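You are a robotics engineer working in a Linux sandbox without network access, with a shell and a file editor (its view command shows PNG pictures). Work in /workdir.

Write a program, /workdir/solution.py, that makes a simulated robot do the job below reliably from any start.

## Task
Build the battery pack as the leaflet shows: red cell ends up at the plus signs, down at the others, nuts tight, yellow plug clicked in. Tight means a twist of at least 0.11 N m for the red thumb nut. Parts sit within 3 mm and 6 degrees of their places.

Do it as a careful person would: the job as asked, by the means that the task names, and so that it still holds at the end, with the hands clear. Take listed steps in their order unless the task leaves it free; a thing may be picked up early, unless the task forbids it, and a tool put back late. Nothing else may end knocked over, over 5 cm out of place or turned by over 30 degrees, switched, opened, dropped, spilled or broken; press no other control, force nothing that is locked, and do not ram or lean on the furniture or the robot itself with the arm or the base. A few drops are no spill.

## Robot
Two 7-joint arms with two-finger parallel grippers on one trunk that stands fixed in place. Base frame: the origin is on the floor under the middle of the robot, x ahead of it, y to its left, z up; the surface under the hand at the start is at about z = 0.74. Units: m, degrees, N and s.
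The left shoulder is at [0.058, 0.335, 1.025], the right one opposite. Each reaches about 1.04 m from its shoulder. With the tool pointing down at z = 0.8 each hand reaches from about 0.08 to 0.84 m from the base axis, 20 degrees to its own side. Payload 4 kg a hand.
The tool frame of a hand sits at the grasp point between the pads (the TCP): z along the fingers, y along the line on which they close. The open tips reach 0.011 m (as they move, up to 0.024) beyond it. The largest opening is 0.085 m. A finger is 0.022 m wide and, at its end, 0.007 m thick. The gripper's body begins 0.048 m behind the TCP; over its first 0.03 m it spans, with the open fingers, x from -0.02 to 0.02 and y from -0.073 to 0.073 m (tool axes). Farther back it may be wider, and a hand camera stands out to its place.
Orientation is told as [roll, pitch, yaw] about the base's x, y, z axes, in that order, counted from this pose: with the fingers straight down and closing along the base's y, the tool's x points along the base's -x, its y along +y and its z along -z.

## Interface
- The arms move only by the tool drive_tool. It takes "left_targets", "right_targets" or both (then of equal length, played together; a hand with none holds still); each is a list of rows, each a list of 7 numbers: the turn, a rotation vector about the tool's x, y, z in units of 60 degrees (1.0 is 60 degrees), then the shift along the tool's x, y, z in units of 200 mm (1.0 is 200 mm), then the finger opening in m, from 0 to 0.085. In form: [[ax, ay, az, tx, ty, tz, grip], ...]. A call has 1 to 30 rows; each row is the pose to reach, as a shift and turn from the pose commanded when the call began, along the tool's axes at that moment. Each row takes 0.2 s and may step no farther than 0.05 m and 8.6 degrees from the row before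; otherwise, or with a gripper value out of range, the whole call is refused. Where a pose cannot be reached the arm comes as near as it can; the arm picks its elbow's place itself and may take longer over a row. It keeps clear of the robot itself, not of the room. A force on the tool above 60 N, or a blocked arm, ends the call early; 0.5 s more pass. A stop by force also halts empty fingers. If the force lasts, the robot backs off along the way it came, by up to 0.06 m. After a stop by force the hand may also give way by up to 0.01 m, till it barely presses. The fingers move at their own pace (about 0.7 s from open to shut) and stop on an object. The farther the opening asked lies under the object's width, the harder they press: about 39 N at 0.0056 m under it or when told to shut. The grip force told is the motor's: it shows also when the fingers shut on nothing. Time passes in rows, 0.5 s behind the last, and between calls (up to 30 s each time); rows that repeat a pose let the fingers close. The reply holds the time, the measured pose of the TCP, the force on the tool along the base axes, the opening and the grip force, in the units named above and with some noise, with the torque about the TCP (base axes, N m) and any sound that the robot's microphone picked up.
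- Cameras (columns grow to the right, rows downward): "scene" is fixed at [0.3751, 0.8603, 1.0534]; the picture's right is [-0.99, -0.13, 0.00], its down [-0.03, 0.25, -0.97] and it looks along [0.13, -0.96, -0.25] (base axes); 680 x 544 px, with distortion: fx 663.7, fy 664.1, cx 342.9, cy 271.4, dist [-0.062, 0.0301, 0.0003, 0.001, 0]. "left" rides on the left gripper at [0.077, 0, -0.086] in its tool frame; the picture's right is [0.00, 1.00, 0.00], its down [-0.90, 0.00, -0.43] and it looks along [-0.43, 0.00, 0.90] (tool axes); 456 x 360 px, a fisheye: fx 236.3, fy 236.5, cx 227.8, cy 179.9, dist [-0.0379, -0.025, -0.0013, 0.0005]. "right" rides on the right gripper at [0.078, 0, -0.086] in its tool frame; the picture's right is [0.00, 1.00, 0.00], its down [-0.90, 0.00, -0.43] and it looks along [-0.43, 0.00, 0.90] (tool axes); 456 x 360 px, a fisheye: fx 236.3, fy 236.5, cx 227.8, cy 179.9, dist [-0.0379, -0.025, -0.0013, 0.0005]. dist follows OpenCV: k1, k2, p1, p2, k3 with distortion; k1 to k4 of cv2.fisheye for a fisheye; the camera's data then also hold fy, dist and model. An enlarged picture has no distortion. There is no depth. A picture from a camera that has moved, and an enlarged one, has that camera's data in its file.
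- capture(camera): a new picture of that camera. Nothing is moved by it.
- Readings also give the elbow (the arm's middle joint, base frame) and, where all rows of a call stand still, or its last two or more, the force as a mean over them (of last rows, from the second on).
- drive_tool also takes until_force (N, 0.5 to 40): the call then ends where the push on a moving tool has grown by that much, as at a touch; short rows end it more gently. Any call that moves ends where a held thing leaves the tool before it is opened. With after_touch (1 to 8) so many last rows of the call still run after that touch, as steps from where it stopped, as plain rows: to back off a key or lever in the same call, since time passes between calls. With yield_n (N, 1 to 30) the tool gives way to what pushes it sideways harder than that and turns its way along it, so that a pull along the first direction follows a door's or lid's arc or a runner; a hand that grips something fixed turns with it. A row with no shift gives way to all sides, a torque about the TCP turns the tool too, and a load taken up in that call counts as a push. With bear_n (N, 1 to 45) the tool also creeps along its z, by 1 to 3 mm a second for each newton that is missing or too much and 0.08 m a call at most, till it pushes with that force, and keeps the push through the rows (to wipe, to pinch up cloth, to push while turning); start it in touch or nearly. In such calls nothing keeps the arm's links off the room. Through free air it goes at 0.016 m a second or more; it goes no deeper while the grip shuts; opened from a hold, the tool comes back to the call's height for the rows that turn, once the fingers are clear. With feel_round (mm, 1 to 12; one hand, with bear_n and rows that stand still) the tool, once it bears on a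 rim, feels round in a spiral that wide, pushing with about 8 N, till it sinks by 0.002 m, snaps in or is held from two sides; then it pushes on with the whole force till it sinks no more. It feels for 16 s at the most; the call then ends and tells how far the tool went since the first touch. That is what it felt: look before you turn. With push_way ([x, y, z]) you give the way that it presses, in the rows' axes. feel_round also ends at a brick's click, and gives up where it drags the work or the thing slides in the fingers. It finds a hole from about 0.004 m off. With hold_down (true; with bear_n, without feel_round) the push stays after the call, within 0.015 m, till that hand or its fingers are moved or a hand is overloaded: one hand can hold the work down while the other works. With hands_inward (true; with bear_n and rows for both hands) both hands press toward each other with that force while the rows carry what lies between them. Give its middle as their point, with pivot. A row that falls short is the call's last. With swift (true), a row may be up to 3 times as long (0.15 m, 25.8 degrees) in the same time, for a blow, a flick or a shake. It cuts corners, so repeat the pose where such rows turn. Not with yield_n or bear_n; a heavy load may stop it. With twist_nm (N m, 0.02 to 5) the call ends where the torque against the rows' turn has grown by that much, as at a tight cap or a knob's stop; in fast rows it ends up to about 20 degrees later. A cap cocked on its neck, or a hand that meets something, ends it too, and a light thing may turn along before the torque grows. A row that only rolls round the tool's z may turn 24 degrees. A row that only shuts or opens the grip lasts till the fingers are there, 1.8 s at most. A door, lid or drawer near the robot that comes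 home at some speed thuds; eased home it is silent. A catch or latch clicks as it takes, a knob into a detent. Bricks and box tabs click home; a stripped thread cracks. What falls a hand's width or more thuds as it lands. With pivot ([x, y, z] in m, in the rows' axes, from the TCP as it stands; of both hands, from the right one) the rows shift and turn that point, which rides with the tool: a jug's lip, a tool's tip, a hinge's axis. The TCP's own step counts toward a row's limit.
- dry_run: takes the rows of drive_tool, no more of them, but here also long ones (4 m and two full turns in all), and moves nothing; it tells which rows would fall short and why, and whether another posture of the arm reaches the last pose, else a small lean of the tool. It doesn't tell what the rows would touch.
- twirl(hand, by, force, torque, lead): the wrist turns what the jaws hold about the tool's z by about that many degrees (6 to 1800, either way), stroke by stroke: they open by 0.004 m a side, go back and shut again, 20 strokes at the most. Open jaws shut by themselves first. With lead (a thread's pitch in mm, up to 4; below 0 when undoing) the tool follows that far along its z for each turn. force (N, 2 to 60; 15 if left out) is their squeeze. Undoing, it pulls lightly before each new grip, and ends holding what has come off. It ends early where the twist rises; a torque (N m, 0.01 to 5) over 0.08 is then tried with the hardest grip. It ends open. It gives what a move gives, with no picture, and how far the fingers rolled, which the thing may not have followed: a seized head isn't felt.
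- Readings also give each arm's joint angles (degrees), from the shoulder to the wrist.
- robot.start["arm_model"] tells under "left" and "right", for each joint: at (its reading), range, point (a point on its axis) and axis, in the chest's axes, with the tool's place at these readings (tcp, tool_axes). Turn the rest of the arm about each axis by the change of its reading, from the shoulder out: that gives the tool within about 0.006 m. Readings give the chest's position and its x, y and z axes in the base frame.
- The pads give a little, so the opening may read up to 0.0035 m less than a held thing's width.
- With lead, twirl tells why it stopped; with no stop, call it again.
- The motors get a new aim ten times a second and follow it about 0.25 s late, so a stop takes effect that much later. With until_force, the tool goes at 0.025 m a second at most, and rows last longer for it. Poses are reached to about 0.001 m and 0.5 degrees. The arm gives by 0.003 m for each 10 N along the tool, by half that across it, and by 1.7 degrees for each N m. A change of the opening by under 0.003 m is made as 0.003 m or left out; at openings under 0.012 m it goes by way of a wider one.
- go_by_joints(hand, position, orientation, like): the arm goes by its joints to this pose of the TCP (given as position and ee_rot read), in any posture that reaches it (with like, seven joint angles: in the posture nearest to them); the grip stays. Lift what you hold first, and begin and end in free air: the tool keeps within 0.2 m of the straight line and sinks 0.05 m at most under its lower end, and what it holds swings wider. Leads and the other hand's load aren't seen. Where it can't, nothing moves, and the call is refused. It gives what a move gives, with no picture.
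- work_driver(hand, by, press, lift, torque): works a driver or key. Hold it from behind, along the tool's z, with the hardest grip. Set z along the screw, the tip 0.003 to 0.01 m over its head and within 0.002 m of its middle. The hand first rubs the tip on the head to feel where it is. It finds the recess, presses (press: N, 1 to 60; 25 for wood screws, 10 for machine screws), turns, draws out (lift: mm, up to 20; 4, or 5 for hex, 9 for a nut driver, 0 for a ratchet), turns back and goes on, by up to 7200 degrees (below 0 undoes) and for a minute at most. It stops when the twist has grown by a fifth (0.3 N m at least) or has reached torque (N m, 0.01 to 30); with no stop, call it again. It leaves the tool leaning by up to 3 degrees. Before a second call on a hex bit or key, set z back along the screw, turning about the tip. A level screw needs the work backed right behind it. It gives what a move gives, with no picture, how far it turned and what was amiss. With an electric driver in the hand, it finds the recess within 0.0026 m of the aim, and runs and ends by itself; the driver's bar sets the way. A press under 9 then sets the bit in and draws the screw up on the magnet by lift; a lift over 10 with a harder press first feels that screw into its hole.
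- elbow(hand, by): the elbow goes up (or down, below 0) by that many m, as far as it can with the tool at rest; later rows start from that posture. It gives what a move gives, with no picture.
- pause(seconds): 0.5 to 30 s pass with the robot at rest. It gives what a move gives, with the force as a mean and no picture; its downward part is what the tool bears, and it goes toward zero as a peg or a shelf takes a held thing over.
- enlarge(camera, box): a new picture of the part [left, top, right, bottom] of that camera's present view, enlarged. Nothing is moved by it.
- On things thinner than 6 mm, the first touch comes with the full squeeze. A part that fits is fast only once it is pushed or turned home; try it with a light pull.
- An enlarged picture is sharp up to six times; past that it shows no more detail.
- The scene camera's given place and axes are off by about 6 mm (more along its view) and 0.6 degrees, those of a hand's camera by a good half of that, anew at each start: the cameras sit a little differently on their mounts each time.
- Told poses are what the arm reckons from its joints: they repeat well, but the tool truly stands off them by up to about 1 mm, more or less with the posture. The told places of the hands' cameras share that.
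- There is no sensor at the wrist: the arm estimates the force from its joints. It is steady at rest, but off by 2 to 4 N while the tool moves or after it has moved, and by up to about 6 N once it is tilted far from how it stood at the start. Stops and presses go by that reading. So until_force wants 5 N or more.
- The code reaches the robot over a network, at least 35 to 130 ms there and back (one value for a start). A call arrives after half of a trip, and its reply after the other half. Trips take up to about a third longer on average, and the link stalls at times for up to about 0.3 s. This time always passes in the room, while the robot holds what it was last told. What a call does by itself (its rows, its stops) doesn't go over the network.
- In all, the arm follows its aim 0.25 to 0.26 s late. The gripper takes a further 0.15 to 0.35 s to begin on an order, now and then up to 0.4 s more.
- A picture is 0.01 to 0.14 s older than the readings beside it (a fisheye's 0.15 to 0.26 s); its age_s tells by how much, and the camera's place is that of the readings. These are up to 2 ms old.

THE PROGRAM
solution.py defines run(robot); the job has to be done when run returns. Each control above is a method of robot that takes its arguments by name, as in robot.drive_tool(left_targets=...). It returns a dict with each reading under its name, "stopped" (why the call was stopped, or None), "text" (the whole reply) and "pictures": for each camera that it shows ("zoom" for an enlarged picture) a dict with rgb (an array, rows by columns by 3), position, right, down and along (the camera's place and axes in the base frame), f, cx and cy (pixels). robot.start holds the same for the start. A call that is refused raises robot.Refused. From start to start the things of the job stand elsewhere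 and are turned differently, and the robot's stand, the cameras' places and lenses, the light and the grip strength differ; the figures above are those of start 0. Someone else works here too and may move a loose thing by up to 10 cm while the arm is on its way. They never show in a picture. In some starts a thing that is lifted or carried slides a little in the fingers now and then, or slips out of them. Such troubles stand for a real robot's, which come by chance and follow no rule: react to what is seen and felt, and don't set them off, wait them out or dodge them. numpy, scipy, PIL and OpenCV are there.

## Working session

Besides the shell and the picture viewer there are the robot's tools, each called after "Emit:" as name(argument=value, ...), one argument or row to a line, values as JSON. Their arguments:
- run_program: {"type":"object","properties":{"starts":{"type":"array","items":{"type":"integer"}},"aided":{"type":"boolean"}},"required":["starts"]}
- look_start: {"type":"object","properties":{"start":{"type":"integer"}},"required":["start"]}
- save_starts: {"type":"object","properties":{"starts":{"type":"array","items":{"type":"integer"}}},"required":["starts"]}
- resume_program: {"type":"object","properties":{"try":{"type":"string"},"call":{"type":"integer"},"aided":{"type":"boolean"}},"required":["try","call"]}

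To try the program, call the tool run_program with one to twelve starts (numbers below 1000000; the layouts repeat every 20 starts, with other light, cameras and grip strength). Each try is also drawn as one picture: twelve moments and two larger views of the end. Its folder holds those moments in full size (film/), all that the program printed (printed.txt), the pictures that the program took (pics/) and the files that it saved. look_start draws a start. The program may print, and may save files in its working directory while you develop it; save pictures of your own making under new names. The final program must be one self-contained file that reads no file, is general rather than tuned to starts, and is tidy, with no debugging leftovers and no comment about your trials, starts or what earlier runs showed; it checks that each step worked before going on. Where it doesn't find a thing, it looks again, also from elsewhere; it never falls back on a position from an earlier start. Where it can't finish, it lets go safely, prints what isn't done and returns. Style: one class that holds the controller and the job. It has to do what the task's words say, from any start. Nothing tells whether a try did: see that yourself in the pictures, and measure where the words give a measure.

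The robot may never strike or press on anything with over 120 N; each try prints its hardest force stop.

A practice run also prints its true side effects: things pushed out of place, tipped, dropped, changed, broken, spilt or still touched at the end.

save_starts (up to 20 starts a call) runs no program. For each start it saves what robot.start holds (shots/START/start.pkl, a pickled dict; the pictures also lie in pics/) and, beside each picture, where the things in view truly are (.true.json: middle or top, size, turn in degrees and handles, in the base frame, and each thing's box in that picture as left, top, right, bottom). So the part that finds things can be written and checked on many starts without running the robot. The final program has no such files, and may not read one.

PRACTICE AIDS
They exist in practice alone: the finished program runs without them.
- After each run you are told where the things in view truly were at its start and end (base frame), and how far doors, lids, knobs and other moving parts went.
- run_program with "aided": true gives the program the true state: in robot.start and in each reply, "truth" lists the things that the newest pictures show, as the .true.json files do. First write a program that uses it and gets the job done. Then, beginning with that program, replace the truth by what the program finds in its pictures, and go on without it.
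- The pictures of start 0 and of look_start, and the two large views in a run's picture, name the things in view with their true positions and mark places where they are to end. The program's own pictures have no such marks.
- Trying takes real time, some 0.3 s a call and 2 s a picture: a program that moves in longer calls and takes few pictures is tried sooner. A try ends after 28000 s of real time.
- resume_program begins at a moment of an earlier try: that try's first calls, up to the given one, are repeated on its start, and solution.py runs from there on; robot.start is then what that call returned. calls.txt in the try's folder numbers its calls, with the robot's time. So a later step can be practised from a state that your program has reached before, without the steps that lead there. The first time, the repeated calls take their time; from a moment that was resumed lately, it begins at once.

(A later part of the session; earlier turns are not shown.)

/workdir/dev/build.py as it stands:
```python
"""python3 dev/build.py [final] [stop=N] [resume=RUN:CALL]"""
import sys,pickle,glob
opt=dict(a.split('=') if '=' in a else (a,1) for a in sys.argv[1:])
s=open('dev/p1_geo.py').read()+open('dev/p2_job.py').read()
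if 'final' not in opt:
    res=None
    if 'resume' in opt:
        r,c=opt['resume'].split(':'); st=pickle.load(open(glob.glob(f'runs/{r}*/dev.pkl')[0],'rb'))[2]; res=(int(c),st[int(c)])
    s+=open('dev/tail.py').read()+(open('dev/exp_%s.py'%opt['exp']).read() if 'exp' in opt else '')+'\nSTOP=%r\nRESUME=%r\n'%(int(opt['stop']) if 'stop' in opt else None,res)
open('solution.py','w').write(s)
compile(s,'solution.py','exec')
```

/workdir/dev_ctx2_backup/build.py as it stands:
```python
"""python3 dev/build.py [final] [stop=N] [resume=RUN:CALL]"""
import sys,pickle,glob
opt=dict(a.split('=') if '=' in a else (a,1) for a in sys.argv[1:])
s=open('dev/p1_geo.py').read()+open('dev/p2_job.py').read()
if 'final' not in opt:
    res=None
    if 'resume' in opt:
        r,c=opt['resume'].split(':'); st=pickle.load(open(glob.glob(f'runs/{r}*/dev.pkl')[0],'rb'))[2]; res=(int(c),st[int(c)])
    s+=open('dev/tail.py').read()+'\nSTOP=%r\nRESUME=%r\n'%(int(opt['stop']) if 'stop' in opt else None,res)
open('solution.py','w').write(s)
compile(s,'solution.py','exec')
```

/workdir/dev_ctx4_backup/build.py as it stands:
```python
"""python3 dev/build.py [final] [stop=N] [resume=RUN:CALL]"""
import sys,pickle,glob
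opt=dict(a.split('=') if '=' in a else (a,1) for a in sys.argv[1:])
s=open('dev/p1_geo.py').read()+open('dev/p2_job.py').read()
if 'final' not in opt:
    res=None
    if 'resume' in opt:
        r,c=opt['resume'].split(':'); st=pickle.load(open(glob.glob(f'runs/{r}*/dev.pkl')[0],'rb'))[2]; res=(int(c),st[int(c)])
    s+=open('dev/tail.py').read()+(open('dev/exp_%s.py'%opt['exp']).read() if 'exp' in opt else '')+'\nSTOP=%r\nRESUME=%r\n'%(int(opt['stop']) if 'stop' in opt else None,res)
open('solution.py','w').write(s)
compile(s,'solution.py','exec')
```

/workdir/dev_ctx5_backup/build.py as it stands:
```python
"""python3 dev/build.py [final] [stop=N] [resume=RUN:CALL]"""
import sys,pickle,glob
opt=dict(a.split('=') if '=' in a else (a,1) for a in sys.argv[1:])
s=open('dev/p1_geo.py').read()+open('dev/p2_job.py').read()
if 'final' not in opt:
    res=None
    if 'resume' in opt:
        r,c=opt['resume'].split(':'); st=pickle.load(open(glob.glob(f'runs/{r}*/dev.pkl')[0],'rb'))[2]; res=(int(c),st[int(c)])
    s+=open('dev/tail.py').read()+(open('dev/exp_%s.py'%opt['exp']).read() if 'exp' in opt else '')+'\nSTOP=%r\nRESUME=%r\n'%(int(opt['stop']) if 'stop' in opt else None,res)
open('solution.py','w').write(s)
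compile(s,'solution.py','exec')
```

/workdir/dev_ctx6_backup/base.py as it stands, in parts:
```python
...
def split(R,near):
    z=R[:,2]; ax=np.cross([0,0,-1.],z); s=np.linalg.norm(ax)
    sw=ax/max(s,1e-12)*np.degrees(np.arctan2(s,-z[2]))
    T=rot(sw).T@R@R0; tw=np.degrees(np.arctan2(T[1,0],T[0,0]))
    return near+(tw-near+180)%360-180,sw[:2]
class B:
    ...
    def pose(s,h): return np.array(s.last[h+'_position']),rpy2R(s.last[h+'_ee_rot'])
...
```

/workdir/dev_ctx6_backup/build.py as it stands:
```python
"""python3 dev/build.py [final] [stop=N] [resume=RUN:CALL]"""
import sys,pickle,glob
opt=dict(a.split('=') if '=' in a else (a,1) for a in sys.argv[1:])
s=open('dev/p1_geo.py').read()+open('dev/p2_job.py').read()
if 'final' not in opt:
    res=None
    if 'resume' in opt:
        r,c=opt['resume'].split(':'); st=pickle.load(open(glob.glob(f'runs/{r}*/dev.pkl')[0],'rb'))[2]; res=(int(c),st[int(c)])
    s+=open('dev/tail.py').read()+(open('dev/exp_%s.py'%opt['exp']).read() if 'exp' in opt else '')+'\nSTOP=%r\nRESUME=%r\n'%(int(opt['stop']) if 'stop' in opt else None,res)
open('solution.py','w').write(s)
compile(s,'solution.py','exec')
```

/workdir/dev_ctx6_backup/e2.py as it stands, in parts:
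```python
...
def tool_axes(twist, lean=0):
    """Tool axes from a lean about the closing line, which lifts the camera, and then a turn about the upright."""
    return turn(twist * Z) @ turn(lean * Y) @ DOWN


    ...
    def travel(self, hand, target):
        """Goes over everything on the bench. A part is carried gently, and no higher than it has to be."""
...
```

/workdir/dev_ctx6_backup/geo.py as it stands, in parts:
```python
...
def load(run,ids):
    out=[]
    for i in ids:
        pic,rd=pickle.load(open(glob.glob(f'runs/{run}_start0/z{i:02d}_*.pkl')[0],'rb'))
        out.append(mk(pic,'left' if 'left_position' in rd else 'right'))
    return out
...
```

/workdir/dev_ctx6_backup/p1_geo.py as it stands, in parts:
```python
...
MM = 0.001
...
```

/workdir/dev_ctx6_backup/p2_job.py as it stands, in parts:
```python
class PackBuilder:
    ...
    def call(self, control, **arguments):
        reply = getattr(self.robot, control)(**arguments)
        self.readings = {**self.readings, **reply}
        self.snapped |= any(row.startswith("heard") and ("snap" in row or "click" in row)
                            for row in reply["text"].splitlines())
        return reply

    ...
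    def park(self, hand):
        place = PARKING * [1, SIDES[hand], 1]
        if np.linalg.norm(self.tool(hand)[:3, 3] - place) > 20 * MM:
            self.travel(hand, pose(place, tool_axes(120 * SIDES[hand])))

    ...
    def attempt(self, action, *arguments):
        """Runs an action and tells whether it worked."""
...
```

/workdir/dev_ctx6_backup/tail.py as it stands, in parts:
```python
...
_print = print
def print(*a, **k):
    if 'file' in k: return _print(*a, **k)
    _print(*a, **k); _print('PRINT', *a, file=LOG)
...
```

```bash
cd /workdir && sed -n '520,527p' runs/014_start319/calls.txt | cut -c1-400; echo; grep -h "out of reach\|at its end" runs/01[1-4]*/log.txt | cut -c1-330 | head -30; python3 - <<'E'
import pickle,numpy as np
s=pickle.load(open('shots/10/start.pkl','rb'))
for h in ('left','right'):
    m=s['arm_model'][h]; print(h, {k:(v if k!='joints' else '') for k,v in m.items()} if isinstance(m,dict) else '')
    for j in m['joints']: print(j)
    print(s[h+'_joint angles'], s[h+'_position'], s[h+'_elbow'])
E
```

```text
520 1244.8 s drive_tool
521 1245.7 s drive_tool
522 1247.6 s drive_tool
523 1251.2 s drive_tool
524 1252.8 s drive_tool
525 1255.0 s drive_tool
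526 1261.6 s drive_tool
527 1262.8 s drive_tool

663 t1339 call<travel<park r 28 [ 380.2 -427.7  998.3] [0.1, 0.3, -121.1] F [1.1, -1.1, 0.8] T [-0.02, 0.1, 0.08] o30.0 j4 108 j7 176 ['right hand out of reach, approached as far as the arm can: row 23 (row 23: joint 6, 7 at its end (1 is at the shoulder); short by 0.003 m and 1.0 degrees)']
64 t134 call<travel<fetch_upright l 30 [639.   57.7 889.8] [-0.8, -18.9, 115.7] F [0.4, 0.6, -0.8] T [-0.25, -0.05, -0.03] o22.8 j4 2 j7 36 ['left hand out of reach, approached as far as the arm can: row 23 (row 23: joint 4, 6 at its end (1 is at the shoulder); short by 0.003 m and 4.0 degrees)']
66 t137 call<travel<fetch_upright l 29 [637.5  55.9 890.9] [-2.3, -17.9, 124.5] F [0.0, -1.6, 1.0] T [0.07, 0.03, -0.1] o22.8 j4 1 j7 28 ['left hand out of reach, approached as far as the arm can: row 4 (row 4: joint 4, 6 at its end (1 is at the shoulder); short by 0.004 m and 6.0 degrees)']
68 t146 call<travel<fetch_upright r 30 [523.9  36.7 913.3] [-44.8, 34.0, 102.9] F [-0.1, 1.1, 0.7] T [0.16, 0.06, 0.05] o40.8 j4 97 j7 12 ['right hand out of reach, approached as far as the arm can: row 25 (row 25: the arm would meet the other arm; short by 0.017 m and 5.0 degrees)']
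91 t203 call<travel<fetch_upright l 30 [640.9  79.9 891. ] [-0.1, -20.1, 118.0] F [0.5, 0.0, 1.1] T [-0.05, -0.02, -0.16] o22.8 j4 1 j7 36 ['left hand out of reach, approached as far as the arm can: row 24 (row 24: joint 4, 6 at its end (1 is at the shoulder); short by 0.006 m and 9.0 degrees)']
111 t242 call<travel<fetch_upright l 30 [645.   99.7 891.3] [-0.1, -21.0, 119.6] F [0.0, -2.7, 0.0] T [0.29, -0.03, -0.16] o22.8 j4 4 j7 35 ['left hand out of reach, approached as far as the arm can: row 24 (row 24: joint 6 at its end (1 is at the shoulder); short by 0.005 m and 7.0 degrees)']
113 t244 call<travel<fetch_upright l 29 [645.6  95.8 890.7] [-1.8, -19.7, 126.6] F [1.0, -2.5, -0.6] T [0.34, 0.13, -0.11] o22.8 j4 5 j7 28 ['left hand out of reach, approached as far as the arm can: row 4 (row 4: joint 4, 6 at its end (1 is at the shoulder); short by 0.005 m and 7.0 degrees)']
115 t254 call<travel<fetch_upright r 30 [531.1  91.2 914.5] [-43.5, 29.7, 105.1] F [-2.0, 0.7, 2.0] T [0.12, 0.12, 0.17] o40.8 j4 89 j7 -127 ['right hand out of reach, approached as far as the arm can: row 24 (row 24: the arm would meet the other arm; short by 0.006 m and 2.0 degrees)']
136 t302 call<travel<fetch_upright l 30 [646.9 118.6 892. ] [-0.3, -21.5, 124.6] F [1.1, -0.9, -0.2] T [0.01, 0.08, -0.13] o22.8 j4 4 j7 33 ['left hand out of reach, approached as far as the arm can: row 25 (row 25: joint 6 at its end (1 is at the shoulder); short by 0.008 m and 9.0 degrees)']
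155 t342 call<travel<fetch_upright l 30 [650.3 138.3 891.7] [-0.1, -21.9, 126.3] F [1.5, -0.3, 0.3] T [-0.02, 0.12, 0.01] o22.8 j4 5 j7 32 ['left hand out of reach, approached as far as the arm can: row 25 (row 25: joint 6 at its end (1 is at the shoulder); short by 0.007 m and 7.0 degrees)']
157 t344 call<travel<fetch_upright l 28 [649.3 132.5 891.6] [-1.2, -21.0, 132.4] F [-0.5, -2.5, -0.4] T [0.22, -0.08, -0.24] o22.8 j4 4 j7 26 ['left hand out of reach, approached as far as the arm can: row 4 (row 4: joint 6 at its end (1 is at the shoulder); short by 0.008 m and 7.0 degrees)']
159 t350 call<travel<fetch_upright r 30 [535.2 128.2 920.7] [-44.6, 30.4, 108.8] F [-3.2, 2.1, 2.4] T [0.07, 0.15, 0.12] o40.8 j4 85 j7 -125 ['right hand out of reach, approached as far as the arm can: row 24 (row 24: the arm would meet the other arm; short by 0.012 m and 3.0 degrees)']
176 t390 call<travel<fetch_upright l 30 [651.7 155.6 892.1] [-0.2, -22.2, 129.6] F [-1.0, -1.8, 1.3] T [0.06, -0.3, -0.27] o22.8 j4 8 j7 30 ['left hand out of reach, approached as far as the arm can: row 25 (row 25: joint 6 at its end (1 is at the shoulder); short by 0.004 m and 4.0 degrees)']
198 t435 call<travel<fetch_upright l 30 [646.8 102.4 889.7] [0.0, -16.6, 150.9] F [2.2, -1.1, 0.6] T [0.18, 0.18, -0.03] o22.8 j4 2 j7 7 ['left hand out of reach, approached as far as the arm can: row 16 (row 16: joint 4, 6 at its end (1 is at the shoulder); short by 0.006 m and 7.0 degrees)']
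200 t437 call<travel<fetch_upright l 25 [644.3  94.8 890.9] [0.2, -16.2, 160.6] F [1.2, -0.8, 1.0] T [0.11, 0.02, -0.17] o22.8 j4 4 j7 -4 ['left hand out of reach, approached as far as the arm can: row 4 (row 4: joint 4, 6 at its end (1 is at the shoulder); short by 0.004 m and 3.0 degrees)']
209 t451 call<fetch_upright l 3 [646.1  94.3 899.9] [-0.2, -15.5, 160.6] F [-0.6, -0.8, 1.7] T [0.09, -0.21, -0.17] o32.4 j4 1 j7 -3 ['left hand out of reach, approached as far as the arm can: row 1 (row 1: joint 4, 6 at its end (1 is at the shoulder); short by 0.014 m and 1.0 degrees)']
266 t570 call<travel<fetch_upright l 30 [624.3 -55.2 890.9] [-0.1, -7.3, 105.6] F [-0.2, -0.9, 0.4] T [-0.04, -0.13, 0.07] o22.8 j4 5 j7 37 ['left hand out of reach, approached as far as the arm can: row 10 (row 10: joint 4 at its end (1 is at the shoulder); short by 0.002 m and 7.0 degrees)', 'stops so far: 2']
270 t580 call<travel<fetch_upright l 30 [631.5  -7.3 984. ] [-2.5, -16.9, 80.0] F [0.1, -0.6, 1.7] T [-0.15, -0.04, 0.06] o22.8 j4 6 j7 66 ['left hand out of reach, approached as far as the arm can: row 14 (row 14: joint 4 at its end (1 is at the shoulder); short by 0.002 m and 4.0 degrees)', 'stops so far: 2']
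77 t154 call<travel<fetch_upright l 30 [565.4  17.1 889.3] [-0.2, -23.5, 137.7] F [2.7, -0.7, -0.2] T [-0.14, 0.21, -0.23] o22.6 j4 12 j7 10 ['left hand out of reach, approached as far as the arm can: row 25 (row 25: joint 6 at its end (1 is at the shoulder); short by 0.003 m and 4.0 degrees)']
79 t155 call<travel<fetch_upright l 26 [564.9  13.8 889.6] [-0.2, -23.0, 144.3] F [1.4, -0.6, -0.6] T [0.09, 0.16, -0.06] o22.6 j4 11 j7 4 ['left hand out of reach, approached as far as the arm can: row 4 (row 4: joint 6 at its end (1 is at the shoulder); short by 0.004 m and 7.0 degrees)']
81 t163 call<travel<fetch_upright r 29 [461.7  18.8 920.1] [0.0, 63.7, 155.6] F [-1.9, -0.5, 3.7] T [0.05, 0.11, 0.15] o41.3 j4 98 j7 -147 ['right hand out of reach, approached as far as the arm can: row 22 (row 22: the arm would meet the other arm; short by 0.017 m and 4.0 degrees)']
82 t164 call<fetch_upright r 6 [461.8  18.5 920.4] [-0.1, 63.6, 155.6] F [-2.0, -0.5, 4.0] T [0.05, 0.12, 0.15] o41.3 j4 98 j7 -147 ['right hand out of reach, approached as far as the arm can: row 1 (row 1: the arm would meet the other arm; short by 0.02 m and 5.0 degrees)']
84 t165 call<settle<fetch_upright r 4 [461.9  18.5 920.4] [-0.1, 63.6, 155.6] F [-1.8, -0.6, 3.9] T [0.06, 0.13, 0.15] o41.3 j4 98 j7 -147 ['right hand out of reach, approached as far as the arm can: row 1 (row 1: the arm would meet the other arm; short by 0.021 m and 5.0 degrees)']
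85 t166 call<settle<fetch_upright r 4 [461.9  18.5 920.3] [-0.1, 63.6, 155.6] F [-2.1, -0.5, 4.0] T [0.06, 0.12, 0.14] o41.3 j4 98 j7 -147 ['right hand out of reach, approached as far as the arm can: row 1 (row 1: the arm would meet the other arm; short by 0.021 m and 5.0 degrees)']
86 t167 call<settle<fetch_upright r 4 [461.9  18.5 920.4] [-0.1, 63.6, 155.6] F [-1.9, -0.5, 3.9] T [0.05, 0.13, 0.14] o41.3 j4 98 j7 -147 ['right hand out of reach, approached as far as the arm can: row 1 (row 1: the arm would meet the other arm; short by 0.021 m and 5.0 degrees)']
107 t224 call<travel<fetch_upright l 30 [566.9  33.5 889.2] [-0.1, -24.2, 142.5] F [1.9, -0.6, 0.3] T [0.04, 0.08, -0.12] o22.6 j4 16 j7 6 ['left hand out of reach, approached as far as the arm can: row 26 (row 26: joint 6 at its end (1 is at the shoulder); short by 0.004 m and 5.0 degrees)']
109 t226 call<travel<fetch_upright l 25 [565.9  29.8 889.5] [0.2, -24.0, 149.9] F [1.2, -1.0, 0.2] T [0.07, 0.01, -0.19] o22.6 j4 15 j7 0 ['left hand out of reach, approached as far as the arm can: row 4 (row 4: joint 6 at its end (1 is at the shoulder); short by 0.006 m and 6.0 degrees)']
111 t233 call<travel<fetch_upright r 27 [462.5  36.4 925.2] [0.9, 60.4, 159.0] F [-2.5, -2.1, 1.9] T [0.13, -0.16, 0.37] o41.3 j4 97 j7 -139 ['right hand out of reach, approached as far as the arm can: row 21 (row 21: the arm would meet the other arm; short by 0.023 m and 5.0 degrees)']
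112 t234 call<fetch_upright r 6 [462.5  36.3 925.1] [0.8, 60.4, 159.0] F [-2.7, -2.1, 1.9] T [0.13, -0.16, 0.37] o41.3 j4 97 j7 -139 ['right hand out of reach, approached as far as the arm can: row 1 (row 1: the arm would meet the other arm; short by 0.018 m and 3.0 degrees)']
114 t235 call<settle<fetch_upright r 4 [462.5  36.3 925.1] [0.7, 60.3, 159.0] F [-2.5, -2.1, 1.9] T [0.13, -0.16, 0.36] o41.3 j4 97 j7 -139 ['right hand out of reach, approached as far as the arm can: row 1 (row 1: the arm would meet the other arm; short by 0.019 m and 3.0 degrees)']
left {'at': [31.96, 33.45, 58.49, 86.7, -28.96, 76.11, -150.66], 'range': [[-175.0, 175.0], [-126.0, 126.0], [-175.0, 175.0], [2.0, 145.0], [-175.0, 175.0], [-117.0, 117.0], [-175.0, 175.0]], 'point': [[0.06, 0.33, -0.1284], [0.0628, 0.3346, 0.0], [0.1646, 0.2786, 0.1755], [0.2651, 0.212, 0.3481], [0.4437, 0.3057, 0.2951], [0.5335, 0.3559, 0.2697], [0.5336, 0.3557, 0.1023]], 'axis': [[0.0, 0.0, -1.0], [0.5293, 0.8484, 0.0], [0.4677, -0.2918, 0.8344], [-0.3268, 0.82, 0.4699], [0.8468, 0.4748, -0.2396], [-0.4891, 0.8722, -0.0002], [0.0004, 0.0, -1.0]], 'slides': [False, False, False, False, False, False, False], 'tcp': [0.5337, 0.3557, -0.0398], 'tool_axes': [[-1.0, 0.0011, -0.0004], [0.0011, 1.0, 0.0], [0.0004, 0.0, -1.0]]}Traceback (most recent call last):
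  File "<stdin>", line 5, in <module>
KeyError: 'joints'
```

```bash
cd /workdir && for d in runs/011* runs/012* runs/014*; do echo "== $d"; awk '/=== STEP frame/{f=1} /=== STEP link/{f=0} f' $d/log.txt | grep -E "push_home|short|  r 8 " | sed -E 's/\["stopped in row ([0-9]+).*/STOP\1/; s/ j4.*j7 -?[0-9]+//' | cut -c1-170 | head -8; done
```

```text
== runs/011_start101
287 t527 push_home r 15 [471.3  -0.4 811.4] [-0.1, 0.3, -94.3] F [1.9, -2.0, 1.6] T [0.31, 0.08, 0.09] o36.0 
   short -0.43 snapped False
289 t531  r 8 [470.8  -0.5 854. ] [-0.1, 0.2, -94.3] F [-0.3, -0.5, -1.9] T [0.1, -0.03, -0.08] o46.4 
== runs/011_start106
291 t530 push_home r 15 [583.8  60.1 836.6] [-0.1, 0.0, -83.7] F [-1.2, 0.6, -0.6] T [-0.19, 0.01, -0.03] o36.0 STOP9
292 t534 push_home r 15 [583.9  60.5 836.5] [0.0, 0.2, -83.7] F [-5.1, -1.6, 14.5] T [-0.35, 0.17, -0.13] o36.0 
293 t537 push_home r 15 [584.   60.7 836.6] [0.0, 0.4, -83.6] F [-8.0, -2.9, 21.4] T [-0.27, 0.28, -0.08] o36.0 
294 t539 push_home r 6 [583.8  60.5 838.9] [-0.1, -0.1, -83.6] F [-1.8, 1.5, -1.8] T [-0.29, -0.08, 0.03] o36.0 
   short 27.88 snapped False
304 t552 push_home r 15 [583.6  60.4 835.9] [-0.1, 0.4, -83.7] F [-0.9, 1.1, -2.3] T [-0.16, 0.06, -0.06] o36.0 STOP9
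305 t556 push_home r 15 [583.7  61.1 810.6] [-0.1, 0.6, -83.6] F [-8.0, -0.9, 15.3] T [-0.32, 0.08, -0.19] o36.0 
   short -0.18 snapped False
== runs/011_start109
305 t604 push_home r 15 [710.7 -61.4 840.7] [0.3, 10.0, -96.6] F [-0.6, -0.2, 1.1] T [-0.24, -0.12, -0.17] o35.9 STOP10
306 t608 push_home r 15 [711.3 -61.3 840.6] [0.2, 10.2, -96.6] F [-3.0, -0.8, 14.2] T [-0.36, -0.14, -0.05] o35.9 
307 t611 push_home r 15 [712.  -60.9 840.3] [0.6, 10.2, -96.5] F [-3.9, -2.2, 20.9] T [-0.06, -0.02, -0.19] o35.9 
308 t613 push_home r 7 [710.7 -61.7 840.2] [-0.1, 9.8, -96.8] F [0.4, 0.2, -0.3] T [-0.21, -0.07, -0.3] o35.9 
   short 24.95 snapped False
318 t629 push_home r 15 [710.6 -64.5 842.7] [0.1, 19.1, -96.4] F [-0.4, -0.2, 2.1] T [-0.06, -0.24, -0.14] o35.9 STOP10
319 t633 push_home r 15 [710.9 -64.5 842.6] [0.5, 19.2, -96.2] F [-1.8, -1.8, 13.5] T [-0.2, -0.15, -0.14] o35.9 
320 t636 push_home r 15 [711.3 -64.7 842.1] [0.6, 19.6, -96.2] F [-5.4, -3.8, 21.0] T [0.16, 0.12, -0.32] o35.9 
== runs/011_start112
332 t642 push_home r 15 [680.1 -34.6 810.8] [-0.2, 0.1, -84.1] F [2.5, 0.2, 3.2] T [-0.22, 0.56, -0.05] o35.9 
   short -0.62 snapped False
334 t645  r 8 [679.9 -34.6 853.3] [-0.2, 0.1, -84.1] F [0.2, 4.0, 0.8] T [-0.61, 0.16, 0.18] o46.4 
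== runs/012_start201
320 t567 call<push_home r 15 [471.   -0.7 835.9] [0.2, 0.2, -94.7] F [0.0, -1.7, 0.9] T [-0.02, -0.09, 0.16] o35.9 STOP8
321 t586 call<push_home r 2 [469.4  -1.4 809.8] [0.8, 0.4, -93.5] F [4.6, 3.9, 7.4] T [0.13, -0.13, -0.33] o35.9 ['the right tool went since the first touch: [-0.0012, -0
   short -1.17 snapped False
== runs/012_start202
353 t655 call<push_home r 15 [550.6  -3.3 811.3] [-0.2, -0.1, -91.6] F [-1.6, -1.9, 3.3] T [0.09, -0.09, 0.22] o35.8 
   short -0.09 snapped False
== runs/012_start203
369 t634 call<push_home r 15 [504.3 -93.  810.7] [-0.1, 0.0, -94.1] F [2.4, -1.8, 3.2] T [0.3, 0.29, 0.08] o36.0 
   short -0.58 snapped False
== runs/012_start204
461 t839 call<push_home r 15 [452.9 -20.6 810.5] [0.1, 0.4, -96.0] F [0.3, 0.2, 5.4] T [-0.17, 0.16, 0.12] o36.0 
   short 0.14 snapped False
== runs/012_start205
== runs/012_start207
363 t642 call<push_home r 15 [577.8  -9.9 809.9] [0.1, -0.3, -83.6] F [-0.3, 0.5, 7.2] T [-0.2, 0.06, 0.14] o36.1 
   short -0.51 snapped False
== runs/012_start208
353 t613 call<push_home r 15 [544.5 -75.  810.4] [-0.3, -0.1, -93.9] F [-2.1, -1.0, 4.5] T [0.29, -0.03, -0.06] o36.0 
   short -0.25 snapped False
== runs/012_start209
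337 t700 call<push_home r 15 [711.8 -62.2 838.4] [0.0, 7.8, -97.2] F [1.4, -0.4, 0.3] T [0.27, 0.24, 0.16] o36.0 ['stops so far: 2', "stopped in row 10 (right hand): the 
338 t718 call<push_home r 2 [709.4 -64.  812.5] [0.8, 8.5, -97.3] F [2.6, -1.4, 7.2] T [0.4, -0.25, 0.22] o36.0 ['the right tool went since the first touch: [-0.0022, -0.
   short -1.80 snapped False
== runs/012_start211
== runs/012_start214
373 t724 call<push_home r 15 [642.  -80.6 810.7] [0.1, -0.3, -96.5] F [-0.8, -0.3, 5.2] T [-0.07, 0.07, 0.06] o35.9 
   short -0.07 snapped False
== runs/012_start216
415 t759 call<push_home r 15 [538.8 -61.1 812.2] [-0.3, 0.4, -92.2] F [-2.3, -3.6, 7.5] T [0.46, 0.03, 0.33] o36.0 
   short 1.02 snapped False
436 t788 call<push_home r 1 [538.  -60.3 809.6] [0.0, 0.2, -92.3] F [-0.3, -3.0, 4.4] T [0.28, 0.11, 0.4] o36.0 
   short -0.25 snapped False
== runs/012_start217
367 t638 call<push_home r 15 [586.7 -83.8 811.3] [-0.1, 0.1, -92.0] F [-2.3, -0.2, 3.7] T [-0.09, -0.12, 0.05] o36.1 
   short -0.14 snapped False
== runs/014_start300
302 t535 push_home r 15 [603.4 -21.6 809.7] [0.1, 0.2, -95.1] F [0.2, 0.6, 3.8] T [-0.05, -0.18, 0.02] o36.1 
   short -0.31 snapped False
304 t539  r 8 [602.4 -21.7 852.1] [0.1, 0.2, -95.1] F [-1.4, -0.8, -0.7] T [0.2, -0.33, 0.01] o46.4 
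== runs/014_start301
334 t551 push_home r 15 [471.9  -0.2 830.8] [0.0, -0.5, -94.5] F [-1.3, 0.6, -0.4] T [-0.33, 0.22, -0.06] o36.1 STOP11
335 t555 push_home r 15 [472.1   0.1 830.5] [0.2, -0.5, -94.5] F [-2.3, -0.9, 12.7] T [-0.53, 0.36, 0.05] o36.1 
336 t558 push_home r 15 [472.1   0.3 830.1] [0.2, -0.2, -94.5] F [-4.3, -0.6, 21.4] T [-0.56, 0.41, 0.02] o36.1 
337 t561 push_home r 9 [471.7  -0.2 841.3] [0.2, -0.4, -94.3] F [1.1, 0.6, -7.1] T [-0.11, 0.32, -0.06] o36.1 
   short 29.81 snapped False
PRINT Trouble: the right arm fell short: it is at its limit.
== runs/014_start306
339 t581 push_home r 15 [582.2  59.7 810.7] [0.3, 0.0, -84.0] F [-0.4, -0.8, 3.4] T [0.15, 0.04, 0.02] o35.9 
   short 0.14 snapped False
341 t584  r 8 [581.9  60.2 852.2] [0.3, 0.0, -84.0] F [2.2, -1.3, -2.7] T [0.39, 0.34, -0.14] o46.4 
== runs/014_start309
306 t564 push_home r 15 [711.4 -62.  812. ] [0.2, 7.7, -96.9] F [-1.6, 1.0, 5.8] T [-0.39, -0.24, 0.17] o36.0 
   short -0.76 snapped False
308 t567  r 8 [710.8 -62.7 854.9] [0.2, 7.7, -96.9] F [-0.4, 1.2, 0.0] T [-0.06, -0.19, -0.12] o46.4 
== runs/014_start310
== runs/014_start311
302 t509 push_home r 15 [498.4  64.3 810.3] [0.0, -0.1, -85.6] F [-2.0, -2.5, 6.0] T [0.28, 0.02, 0.23] o36.1 
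   short -0.41 snapped False
304 t513  r 8 [497.6  63.7 852.7] [0.0, -0.1, -85.5] F [-0.5, -0.5, 0.0] T [0.0, -0.12, -0.18] o46.4 
== runs/014_start313
297 t525 push_home r 15 [491.1 -32.9 833.1] [-0.2, 0.6, -91.4] F [-0.7, -0.2, 0.6] T [0.16, 0.17, -0.27] o36.0 STOP10
298 t529 push_home r 15 [491.6 -32.5 833. ] [-0.3, 0.4, -91.5] F [-2.5, -2.1, 13.2] T [-0.01, 0.13, -0.34] o36.0 
299 t532 push_home r 15 [491.7 -32.2 832.7] [-0.2, 0.5, -91.5] F [-4.3, -3.2, 21.7] T [0.26, 0.2, -0.03] o36.0 
300 t534 push_home r 8 [491.1 -32.7 843. ] [-0.4, 0.4, -91.4] F [-0.8, 0.8, -5.7] T [0.13, 0.01, -0.13] o36.0 
   short 30.64 snapped False
PRINT Trouble: the right arm fell short: it is at its limit.
== runs/014_start314
296 t521 push_home r 15 [642.3 -80.7 810.5] [0.1, 0.0, -96.2] F [-1.9, -1.3, 3.1] T [0.17, -0.12, 0.03] o35.8 
   short -0.34 snapped False
298 t525  r 8 [642.2 -81.3 853.3] [-0.2, 0.0, -96.2] F [-1.3, 0.4, -0.7] T [-0.04, -0.04, -0.06] o46.4 
== runs/014_start315
307 t515 push_home r 15 [497.3 -44.2 810.2] [0.0, -0.4, -92.4] F [1.0, -1.9, 6.2] T [-0.01, 0.37, 0.0] o36.0 
   short -0.53 snapped False
309 t519  r 8 [497.2 -44.8 852.4] [0.0, -0.5, -92.4] F [1.5, -0.4, -1.2] T [0.03, 0.21, -0.22] o46.4 
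== runs/014_start317
297 t528 push_home r 15 [586.9 -83.8 836.7] [-0.1, 0.1, -92.2] F [-1.8, 1.0, 0.5] T [-0.27, -0.33, 0.04] o35.9 STOP9
298 t546 push_home r 2 [584.5 -82.2 811. ] [1.1, 0.0, -90.3] F [4.5, -4.2, 9.2] T [-0.18, -0.29, -0.51] o36.3 ['the right tool went since the first touch: [-0.0025, 0.001
   short -0.54 snapped False
300 t551  r 8 [579.8 -76.9 849.5] [0.0, 0.1, -88.7] F [-0.3, 1.3, -0.8] T [-0.32, -0.03, 0.03] o46.6 
== runs/014_start318
316 t547 push_home r 15 [524.5 -14.3 832. ] [-0.4, 0.5, -95.5] F [2.2, 0.7, 3.0] T [-0.23, 0.46, 0.01] o36.0 STOP11
317 t550 push_home r 15 [524.8 -14.2 831.8] [-0.2, 0.5, -95.6] F [0.6, 1.4, 13.6] T [-0.56, 0.39, 0.09] o36.0 
318 t554 push_home r 15 [524.8 -14.  831.4] [-0.2, 0.7, -95.6] F [-0.2, -1.1, 20.7] T [-0.26, 0.49, -0.06] o36.0 
319 t557 push_home r 9 [524.4 -14.2 843.3] [-0.3, 0.5, -95.5] F [2.0, 0.0, -5.3] T [-0.19, 0.38, 0.09] o36.0 
   short 31.17 snapped False
PRINT Trouble: the right arm fell short: it is at its limit.
== runs/014_start319
305 t522 push_home r 15 [576.6  22.4 836.6] [0.3, 0.1, -83.0] F [-0.5, -0.2, 1.6] T [-0.17, 0.16, 0.17] o36.0 STOP9
306 t541 push_home r 2 [575.9  20.8 811. ] [0.4, 0.8, -83.2] F [1.0, 5.9, 5.4] T [-0.47, 0.09, 0.02] o36.0 ['the right tool went since the first touch: [-0.0001, -0.001, 
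   short -0.21 snapped False
308 t545  r 8 [575.9  16.9 850.2] [0.1, 0.1, -83.2] F [-0.5, 1.4, 0.3] T [-0.44, 0.08, -0.12] o46.5 
```

```bash
cd /workdir && python3 - <<'E'
import pickle,numpy as np
for i in range(20):
    s=pickle.load(open(f'shots/{i}/start.pkl','rb'))
    print(i, np.round(s['left_joint angles']).astype(int), np.round(s['right_joint angles']).astype(int), s['chest position'])
E
cat > dev/exp_probe.py <<'E'

Dev0 = Dev
class Dev(Dev0):
    def say(s, what, h):
        r = s.readings
        _print(what, (np.array(r[h + '_position']) * 1000).round(1), r[h + '_ee_rot'], 'F', r[h + '_contact_force'], 'J', np.round(r[h + '_joint angles']).astype(int), 'E', np.round(r[h + '_elbow'], 2), [l[:300] for l in r['text'].split('\n') if l and not l.startswith(('left_', 'right_', 'chest', 't:')) and 'allow a turn' not in l] or '')
    def rows(s, what, h, rows, **o):
        s.call('drive_tool', **{h + '_targets': [[0, 0, 0, 0, 0, z / 200, s.opening[h] * MM] for z in rows]}, **o); s.say(what, h)
    def build(s):
        s.say('start', 'left'); s.park('left'); s.say('parked', 'left')
        s.park('right'); s.say('parked', 'right')
        for p in ((533, 54, 962), (524, 113, 858), (532, 23, 858)):
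            s.attempt(s.travel, 'left', pose(np.array(p) * MM, tool_axes(95))); s.say('cal', 'left')
        s.attempt(s.park, 'left'); s.say('parked', 'left')
        r = s.readings['right_joint angles']
        s.call('go_by_joints', hand='left', position=[.38, .43, 1.0], orientation=[0, 0, 120], like=[-r[0], r[1], -r[2], r[3], -r[4], r[5], -r[6]]); s.say('gbj', 'left')
        h = 'right'; s.opening[h] = 0
        s.travel(h, pose((.52, -.45, .80), tool_axes(-90))); s.say('over', h)
        s.rows('touch', h, np.arange(1, 16) * 3, until_force=10)
        s.rows('bear15', h, [0] * 15, bear_n=15)
        s.rows('zero', h, [0] * 3)
        s.rows('up10', h, [-10] * 3)
        s.rows('up10', h, [-10] * 3)
        s.rows('touch', h, np.arange(1, 16) * 3, until_force=10)
        s.rows('bear15', h, [0] * 15, bear_n=15, push_way=[0, 0, 1])
        s.rows('bear22', h, [0] * 15, bear_n=22, push_way=[0, 0, 1])
        s.call('pause', seconds=1); s.say('pause', h)
        s.rows('up30', h, [-10, -20, -30, -30, -30])
        s.call('pause', seconds=2); s.say('pause', h)
        s.rows('zero', h, [0] * 3)
        s.rows('up10', h, [-10] * 3)
        s.rows('touch', h, np.arange(1, 20) * 3, until_force=10)
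        s.rows('bear22', h, [0] * 15, bear_n=22, push_way=[0, 0, 1])
        s.rows('up1', h, [-1] * 3)
        s.rows('up20', h, [-20] * 3)
        for k in range(8):
            s.call('drive_tool', right_targets=[[0, 0, (1 + k % 3 * .37) / 60, (2 + .31 * k) / 200, (2.2 - .27 * k) / 200, 0, 0]] + [[0] * 7] * 3); s.say('wiggle', h)
E
python3 dev/build.py exp=probe
```

```text
0 [-21  31 -37  83  19  73 162] [-10  33 -48  82  25  76 140] [0.0, -0.0, 1.0248]
1 [-15  31 -54  79  25  82 142] [ -6  31 -44  76  22  81 143] [-0.0, 0.0001, 1.0246]
2 [-15  24 -42  81  16  81 152] [  0  18 -36  84  10  82 144] [0.0, 0.0002, 1.025]
3 [ -4  30 -40  76  19  81 145] [  36   34   65   90  -31   76 -148] [-0.0, 0.0, 1.0248]
4 [-13  19 -29  91   9  73 162] [  8  23 -34  80  13  80 138] [-0.0001, -0.0001, 1.0249]
5 [-23  32 -58  90  28  74 141] [  1  32 -37  73  19  81 143] [-0.0001, -0.0001, 1.0247]
6 [  12   24   36   80  -14   81 -157] [ 11  36 -28  72  16  76 142] [0.0001, 0.0001, 1.0249]
7 [-12  24 -39  82  15  79 153] [  7  34 -32  71  17  80 142] [0.0001, 0.0001, 1.0248]
8 [ -4  13 -32  88   7  80 151] [  1  32 -38  74  19  80 143] [0.0001, -0.0002, 1.0248]
9 [-36  30 -72  84  28  86 144] [-26  33 -64  86  30  80 140] [-0.0, 0.0001, 1.025]
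10 [  32   34   58   87  -29   76 -151] [ 37  17  -7  87   2  76 136] [-0.0001, -0.0, 1.0247]
11 [-43  33 -78  94  33  80 142] [ -9  28 -42  80  19  79 147] [0.0001, -0.0001, 1.025]
12 [ -1  28 -33  76  15  80 148] [-24  30 -62  81  27  84 143] [-0.0001, -0.0, 1.0248]
13 [-15  26 -46  79  18  83 150] [ -6  29 -42  76  19  81 146] [-0.0, -0.0, 1.0247]
14 [-18  20 -58  85  17  84 140] [ -2  19 -39  85  12  80 142] [-0.0001, 0.0001, 1.0248]
15 [-45  32 -80  91  32  83 143] [ -9  31 -45  81  22  77 143] [-0.0001, 0.0001, 1.0248]
16 [  0  30 -34  75  17  80 146] [-28  32 -66  86  30  80 141] [-0.0, 0.0001, 1.0249]
17 [-31  33 -73  83  32  87 140] [-10  33 -47  82  24  76 141] [0.0, 0.0001, 1.0248]
18 [-13  26 -44  80  18  80 149] [ -9  33 -48  82  25  76 140] [0.0, -0.0001, 1.0248]
19 [-24  31 -41  83  21  73 162] [ -6  34 -44  81  24  74 140] [0.0, 0.0001, 1.0248]
```

Emit:
run_program(
  starts=[310],
  aided=true,
)

```text
start 310: the program ran to its end; ended at 79 s after 33 calls; force stops 0; side effects: none; picture: runs/015_start310/film.png
truly, at the start (base frame, m): green cell middle [0.364, 0.342, 0.759], turned -80.0 degrees; green cell middle [0.371, 0.3, 0.759], turned -80.0 degrees; green cell middle [0.379, 0.259, 0.759], turned -80.0 degrees; green cell middle [0.386, 0.217, 0.759], turned -80.0 degrees; green cell middle [0.393, 0.176, 0.759], turned -80.0 degrees; green cell middle [0.4, 0.135, 0.759], turned -80.0 degrees; grey cell frame middle [0.431, -0.187, 0.747], turned -81.0 degrees; copper link middle [0.759, -0.304, 0.748], turned -112.0 degrees; copper link middle [0.609, -0.355, 0.748], turned 2.0 degrees; copper link middle [0.393, -0.021, 0.748], turned -112.0 degrees; blue pack cover middle [0.532, -0.269, 0.747], turned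 -85.0 degrees; red thumb nut middle [0.441, 0.423, 0.746], turned -93.0 degrees; red thumb nut middle [0.492, 0.328, 0.746], turned -156.0 degrees; yellow arming plug middle [0.467, 0.249, 0.746], turned 23.0 degrees; cell holder middle [0.537, 0.01, 0.784], turned -85.0 degrees; leaflet middle [0.701, 0.051, 0.873], turned -85.0 degrees
truly, at the end (base frame, m): green cell middle [0.364, 0.342, 0.759], turned -80.0 degrees; green cell middle [0.371, 0.3, 0.759], turned -80.0 degrees; green cell middle [0.379, 0.259, 0.759], turned -80.0 degrees; green cell middle [0.386, 0.217, 0.759], turned -80.0 degrees; green cell middle [0.393, 0.176, 0.759], turned -80.0 degrees; green cell middle [0.4, 0.135, 0.759], turned -80.0 degrees; grey cell frame middle [0.431, -0.187, 0.747], turned -81.0 degrees; copper link middle [0.759, -0.304, 0.748], turned -112.0 degrees; copper link middle [0.609, -0.355, 0.748], turned 2.0 degrees; copper link middle [0.393, -0.021, 0.748], turned -112.0 degrees; blue pack cover middle [0.532, -0.269, 0.747], turned -85.0 degrees; red thumb nut middle [0.441, 0.423, 0.746], turned -93.0 degrees; red thumb nut middle [0.492, 0.328, 0.746], turned -156.0 degrees; yellow arming plug middle [0.467, 0.249, 0.746], turned 23.0 degrees; red coil spring middle [0.557, -0.73, 0.769], turned -85.0 degrees; damper middle [0.466, -0.751, 0.8], turned -85.0 degrees
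ng as the tool got"]
bear15 [ 520.8 -450.1  763.4] [0.2, 0.0, -90.0] F [-4.3, 0.5, 14.1] J [-14  44   2 100  -2  36 107] E [ 0.34 -0.4   1.33] 
bear22 [ 520.8 -450.1  763.4] [0.2, 0.0, -90.0] F [-6.6, 0.8, 22.0] J [-14  44   2 100  -2  36 107] E [ 0.34 -0.4   1.33] 
pause [ 520.8 -450.1  763.4] [0.2, 0.0, -90.0] F [-6.7, 1.2, 22.0] J [-14  44   2 100  -2  36 107] E [ 0.34 -0.4   1.33] 
up30 [ 520.2 -450.1  782.3] [0.1, 0.1, -90.0] F [0.4, -0.4, -1.0] J [-14  42   2 100  -2  38 106] E [ 0.33 -0.4   1.34] 
pause [ 520.1 -450.1  782.1] [0.1, 0.1, -90.0] F [0.3, -0.3, -1.0] J [-14  42   2 100  -2  38 106] E [ 0.33 -0.4   1.34] 
zero [ 520.1 -450.1  782.1] [0.1, 0.1, -90.0] F [0.5, -0.4, -1.0] J [-14  42   2 100  -2  38 106] E [ 0.33 -0.4   1.34] 
up10 [ 520.1 -450.1  792.7] [0.2, 0.1, -90.0] F [-0.1, 0.4, -1.4] J [-14  41   2 100  -2  40 106] E [ 0.32 -0.4   1.34] 
touch [ 520.3 -449.8  763.6] [0.1, 0.1, -89.9] F [-0.2, 0.8, -0.1] J [-14  44   1 100  -2  36 106] E [ 0.34 -0.41  1.33] ["stopped in row 13 (right hand): the force on the tool changed by as much as was asked; the commanded pose now lies on the row's line, as far along as the tool got"]
bear22 [ 520.3 -449.8  763.5] [0.2, 0.0, -90.0] F [-7.0, 2.0, 22.6] J [-14  44   1 100  -1  36 106] E [ 0.34 -0.41  1.33] 
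up1 [ 520.3 -449.8  763.5] [0.2, 0.0, -90.0] F [-6.4, 2.0, 20.6] J [-14  44   1 100  -1  36 106] E [ 0.34 -0.41  1.33] 
up20 [ 520.1 -449.8  772.7] [0.1, 0.1, -90.0] F [-0.3, 0.9, -0.9] J [-14  43   1 100  -1  37 106] E [ 0.34 -0.41  1.33] 
wiggle [ 520.5 -450.1  772.7] [0.1, 0.1, -90.0] F [0.5, 0.1, 0.4] J [-14  43   1 100  -1  37 106] E [ 0.34 -0.41  1.33] 
wiggle [ 521.  -450.1  772.9] [0.2, 0.0, -90.0] F [0.5, 0.2, -0.2] J [-14  43   1 100  -1  37 106] E [ 0.34 -0.41  1.33] 
wiggle [ 520.4 -449.8  773. ] [0.2, 0.1, -90.2] F [0.7, 0.2, -0.2] J [-14  43   1 100  -1  37 106] E [ 0.34 -0.41  1.33] 
wiggle [ 520.5 -450.3  773.4] [0.2, 0.1, -90.1] F [0.9, 0.7, 0.5] J [-14  43   1 100  -1  37 106] E [ 0.33 -0.41  1.33] 
wiggle [ 520.3 -450.4  773.3] [0.2, 0.1, -90.0] F [-0.3, 1.4, -0.9] J [-15  43   0 100  -1  37 106] E [ 0.33 -0.41  1.33] 
wiggle [ 520.3 -449.9  773.2] [0.2, 0.2, -90.2] F [1.0, 0.6, -1.0] J [-15  43   0 100  -1  37 106] E [ 0.33 -0.41  1.33] 
wiggle [ 520.3 -450.3  772.4] [0.2, 0.2, -90.0] F [0.5, 0.9, 0.0] J [-15  43   0 100  -1  37 106] E [ 0.34 -0.41  1.33] 
wiggle [ 520.6 -450.4  772.9] [0.2, 0.2, -90.0] F [0.1, 0.9, -0.8] J [-15  43   0 100  -1  37 106] E [ 0.34 -0.41  1.33]
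```

```bash
cd /workdir && head -15 runs/015_start310/printed.txt | cut -c1-330
```

```text
start [ 448.7  306.7 1060.3] [-0.1, -0.1, 0.0] F [0.0, 0.0, 0.0] J [129 -44  78  93  44  97 130] E [0.25 0.55 1.33] 
parked [ 379.8  430.4 1000.3] [0.2, -0.1, 120.1] F [-0.4, -0.5, 0.0] J [ 96 -22  96 110  23  70  52] E [0.09 0.48 1.42] 
parked [ 379.8 -430.  1000. ] [-0.3, -0.1, -119.9] F [0.2, 0.5, -0.6] J [ -9   7   9 108  -1  65  79] E [ 0.11 -0.34  1.44] 
cal [532.8  55.  961.4] [0.1, -0.1, 94.8] F [-0.4, -0.3, 1.3] J [175 -61  93  73  62  96  16] E [0.43 0.35 1.23] 
cal [523.8 113.6 858. ] [0.1, -0.1, 94.8] F [-0.3, -1.0, 0.6] J [166 -68  96  90  67  85  12] E [0.44 0.42 1.19] 
Trouble: the left arm fell short: it is at its limit.
cal [529.9  43.9 879. ] [0.0, 0.2, 94.9] F [0.1, 0.6, -0.9] J [176 -72  90  80  72  93   9] E [0.46 0.35 1.16] ['left hand out of reach, approached as far as the arm can: row 4 (row 4: joint 1 at its end (1 is at the shoulder); short by 0.021 m and 0.0 degrees)']
parked [378.1 430.1 999.5] [-0.3, 0.1, 120.3] F [0.2, -1.3, -1.6] J [108 -59  63 110  52 101  10] E [0.18 0.67 1.25] 
gbj [379.9 430.2 999.7] [-0.1, -0.2, 120.0] F [-1.1, -1.4, -0.8] J [ -72   50 -106  107   48   91   20] E [0.14 0.64 1.3 ] 
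over [ 520.1 -450.4  800.1] [0.1, 0.1, -90.0] F [0.5, 0.7, -1.4] J [-13  40   3  99  -3  41 108] E [ 0.32 -0.4   1.35] 
touch [ 520.9 -450.1  763.5] [0.1, 0.1, -90.0] F [0.7, 0.7, -0.1] J [-13  44   2 100  -3  36 107] E [ 0.34 -0.4   1.33] ["stopped in row 15 (right hand): the force on the tool changed by as much as was asked; the commanded pose now lies on the row's line, as far along as the tool got"]
bear15 [ 520.8 -450.1  763.4] [0.2, 0.0, -90.0] F [-4.0, 1.8, 15.1] J [-13  44   2 100  -3  36 107] E [ 0.34 -0.4   1.33] 
zero [ 520.8 -450.1  763.4] [0.2, 0.0, -90.0] F [-3.9, 1.9, 15.1] J [-13  44   2 100  -3  36 107] E [ 0.34 -0.4   1.33] 
up10 [ 520.2 -450.   765.6] [0.1, 0.1, -90.0] F [0.7, 0.8, -0.4] J [-13  44   2 100  -3  36 107] E [ 0.34 -0.4   1.33] 
up10 [ 520.1 -450.2  776.4] [0.2, 0.1, -90.0] F [-0.5, 0.7, -0.7] J [-13  42   2 100  -3  37 107] E [ 0.33 -0.4   1.34] 
```

```bash
cd /workdir
awk '/=== STEP frame/{f=1} /=== STEP link/{f=0} f' runs/014_start313/log.txt | head -32 | cut -c1-210
```

```text
=== STEP frame [0.00 0.00 44.00 | 0.0 0.0 0.0] after call 273 t 489 cpu 9
274 t492 travel<locate r 9 [491.7 -42.  907.5] [0.0, -0.3, -90.2] F [0.0, -0.5, -0.9] T [0.18, 0.0, -0.11] o32.4 j4 85 j7 91 
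276 t495 travel<locate r 10 [ 486.9 -225.8  907.6] [0.0, -0.1, -90.1] F [0.3, -0.7, 0.3] T [0.2, 0.1, -0.03] o32.4 j4 102 j7 115 
   fit locate feat [275, 277] x1 q 0.78 [489.76 -57.38 741.17 | -0.0 -0.0 -91.4] d [0.05 0.00 0.00 | 0.0 -0.0 -0.1]
278 t498 travel<search<fetch r 10 [ 502.9 -349.  1025.1] [0.0, -0.1, -90.1] F [-0.2, 0.7, -0.8] T [0.03, 0.16, -0.06] o32.4 j4 88 j7 122 
   spot frame 279 ['[380.58 -232.85 741.18 | -0.0 -0.0 -87.4]']
280 t501 travel<examine<search<fetch r 8 [ 379.6 -265.7  945.3] [0.0, -0.1, -90.1] F [0.5, 0.2, 0.2] T [-0.03, 0.08, -0.09] o32.4 j4 118 j7 113 
   spot frame 281 ['[380.30 -244.84 741.19 | -0.0 -0.0 -87.4]']
   fit examine frame [282] x1 q 0.85 [372.14 -237.82 740.73 | 2.0 -2.3 -91.9] d [-7.39 -7.82 -0.45 | 2.7 -0.2 -4.6]
PICK frame [372.14 -237.82 740.73 | -0.0 -0.0 -92.0] right cost 2.5 [-25.00 0.00 26.96 | 0.0 0.0 0.0]
283 t505 travel<pick<fetch r 7 [ 373.1 -211.8  817.8] [-0.1, -0.1, -91.9] F [-0.7, 0.5, 1.4] T [0.07, 0.02, -0.14] o46.4 j4 127 j7 121 
   fit pick frame [284, 285] x1 q 0.92 [371.78 -237.66 740.94 | 0.1 -0.1 -91.8] d [-0.15 -0.36 0.21 | 0.1 -0.0 0.1]
286 t507 close_on<pick<fetch r 6 [ 372.8 -213.3  788.2] [-0.2, -0.1, -91.9] F [-0.5, 0.6, -0.7] T [0.01, 0.06, -0.05] o46.4 j4 128 j7 126 
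287 t508 settle<close_on<pick<fetch r 2 [ 373.  -212.1  788.2] [-0.1, -0.1, -91.9] F [-0.1, 0.4, -1.5] T [0.03, 0.12, -0.07] o46.4 j4 128 j7 126 
   settled 0.77 mm 0.15 deg
288 t510 close_on<pick<fetch r 6 [ 372.5 -212.7  767.8] [-0.1, -0.1, -91.9] F [-0.5, 0.2, 1.0] T [-0.06, 0.0, 0.02] o46.4 j4 129 j7 130 
289 t512 set_fingers<take_hold<close_on<pic r 1 [ 372.5 -212.6  768. ] [-0.1, -0.1, -91.9] F [-0.1, -0.3, 2.8] T [-0.02, 0.13, -0.04] o36.0 j4 129 j7 130 
290 t513 pick<fetch r 3 [ 372.  -212.7  793. ] [0.0, 0.1, -92.0] F [-1.1, 0.5, -0.8] T [-0.02, -0.14, -0.07] o36.0 j4 128 j7 125 
291 t516 travel<line_up r 14 [385.1 -29.7 864.8] [0.1, 0.0, -91.5] F [0.3, 0.4, -1.8] T [0.01, 0.04, 0.02] o36.0 j4 104 j7 88 
   fit measure_held frame [292, 293] x1 q 0.82 [384.50 -54.50 837.78 | 0.2 -0.3 -91.5] d [-0.19 0.00 -0.06 | 0.2 -0.0 -0.0]
   held [24.81 0.00 -27.02 | 0.2 -0.0 -0.0]
294 t518 line_up r 5 [448.2 -31.2 864.2] [0.0, -0.1, -91.5] F [0.0, 0.2, -1.2] T [0.06, -0.02, -0.07] o36.0 j4 94 j7 90 
295 t521 line_up r 11 [490.2 -32.7 855.7] [0.0, 0.0, -91.5] F [-0.6, 0.0, -1.2] T [0.12, 0.03, -0.11] o36.0 j4 88 j7 91 
296 t522 settle<line_up r 2 [489.9 -32.2 854.1] [0.0, 0.0, -91.4] F [-0.3, 0.1, -1.4] T [0.09, 0.07, -0.11] o36.0 j4 88 j7 91 
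   settled 0.76 mm 0.22 deg
297 t525 push_home r 15 [491.1 -32.9 833.1] [-0.2, 0.6, -91.4] F [-0.7, -0.2, 0.6] T [0.16, 0.17, -0.27] o36.0 j4 89 j7 92 ["stopped in row 10 (right hand): the force on the tool changed by as much as was asked
298 t529 push_home r 15 [491.6 -32.5 833. ] [-0.3, 0.4, -91.5] F [-2.5, -2.1, 13.2] T [-0.01, 0.13, -0.34] o36.0 j4 89 j7 92 
299 t532 push_home r 15 [491.7 -32.2 832.7] [-0.2, 0.5, -91.5] F [-4.3, -3.2, 21.7] T [0.26, 0.2, -0.03] o36.0 j4 89 j7 92 
300 t534 push_home r 8 [491.1 -32.7 843. ] [-0.4, 0.4, -91.4] F [-0.8, 0.8, -5.7] T [0.13, 0.01, -0.13] o36.0 j4 88 j7 91 
   short 30.64 snapped False
PRINT Trouble: the right arm fell short: it is at its limit.
301 t537 travel<locate r 7 [453.  -40.8 910.6] [0.2, -0.5, -89.8] F [-1.2, 0.0, -0.2] T [0.01, -0.06, -0.06] o36.0 j4 91 j7 89 
```

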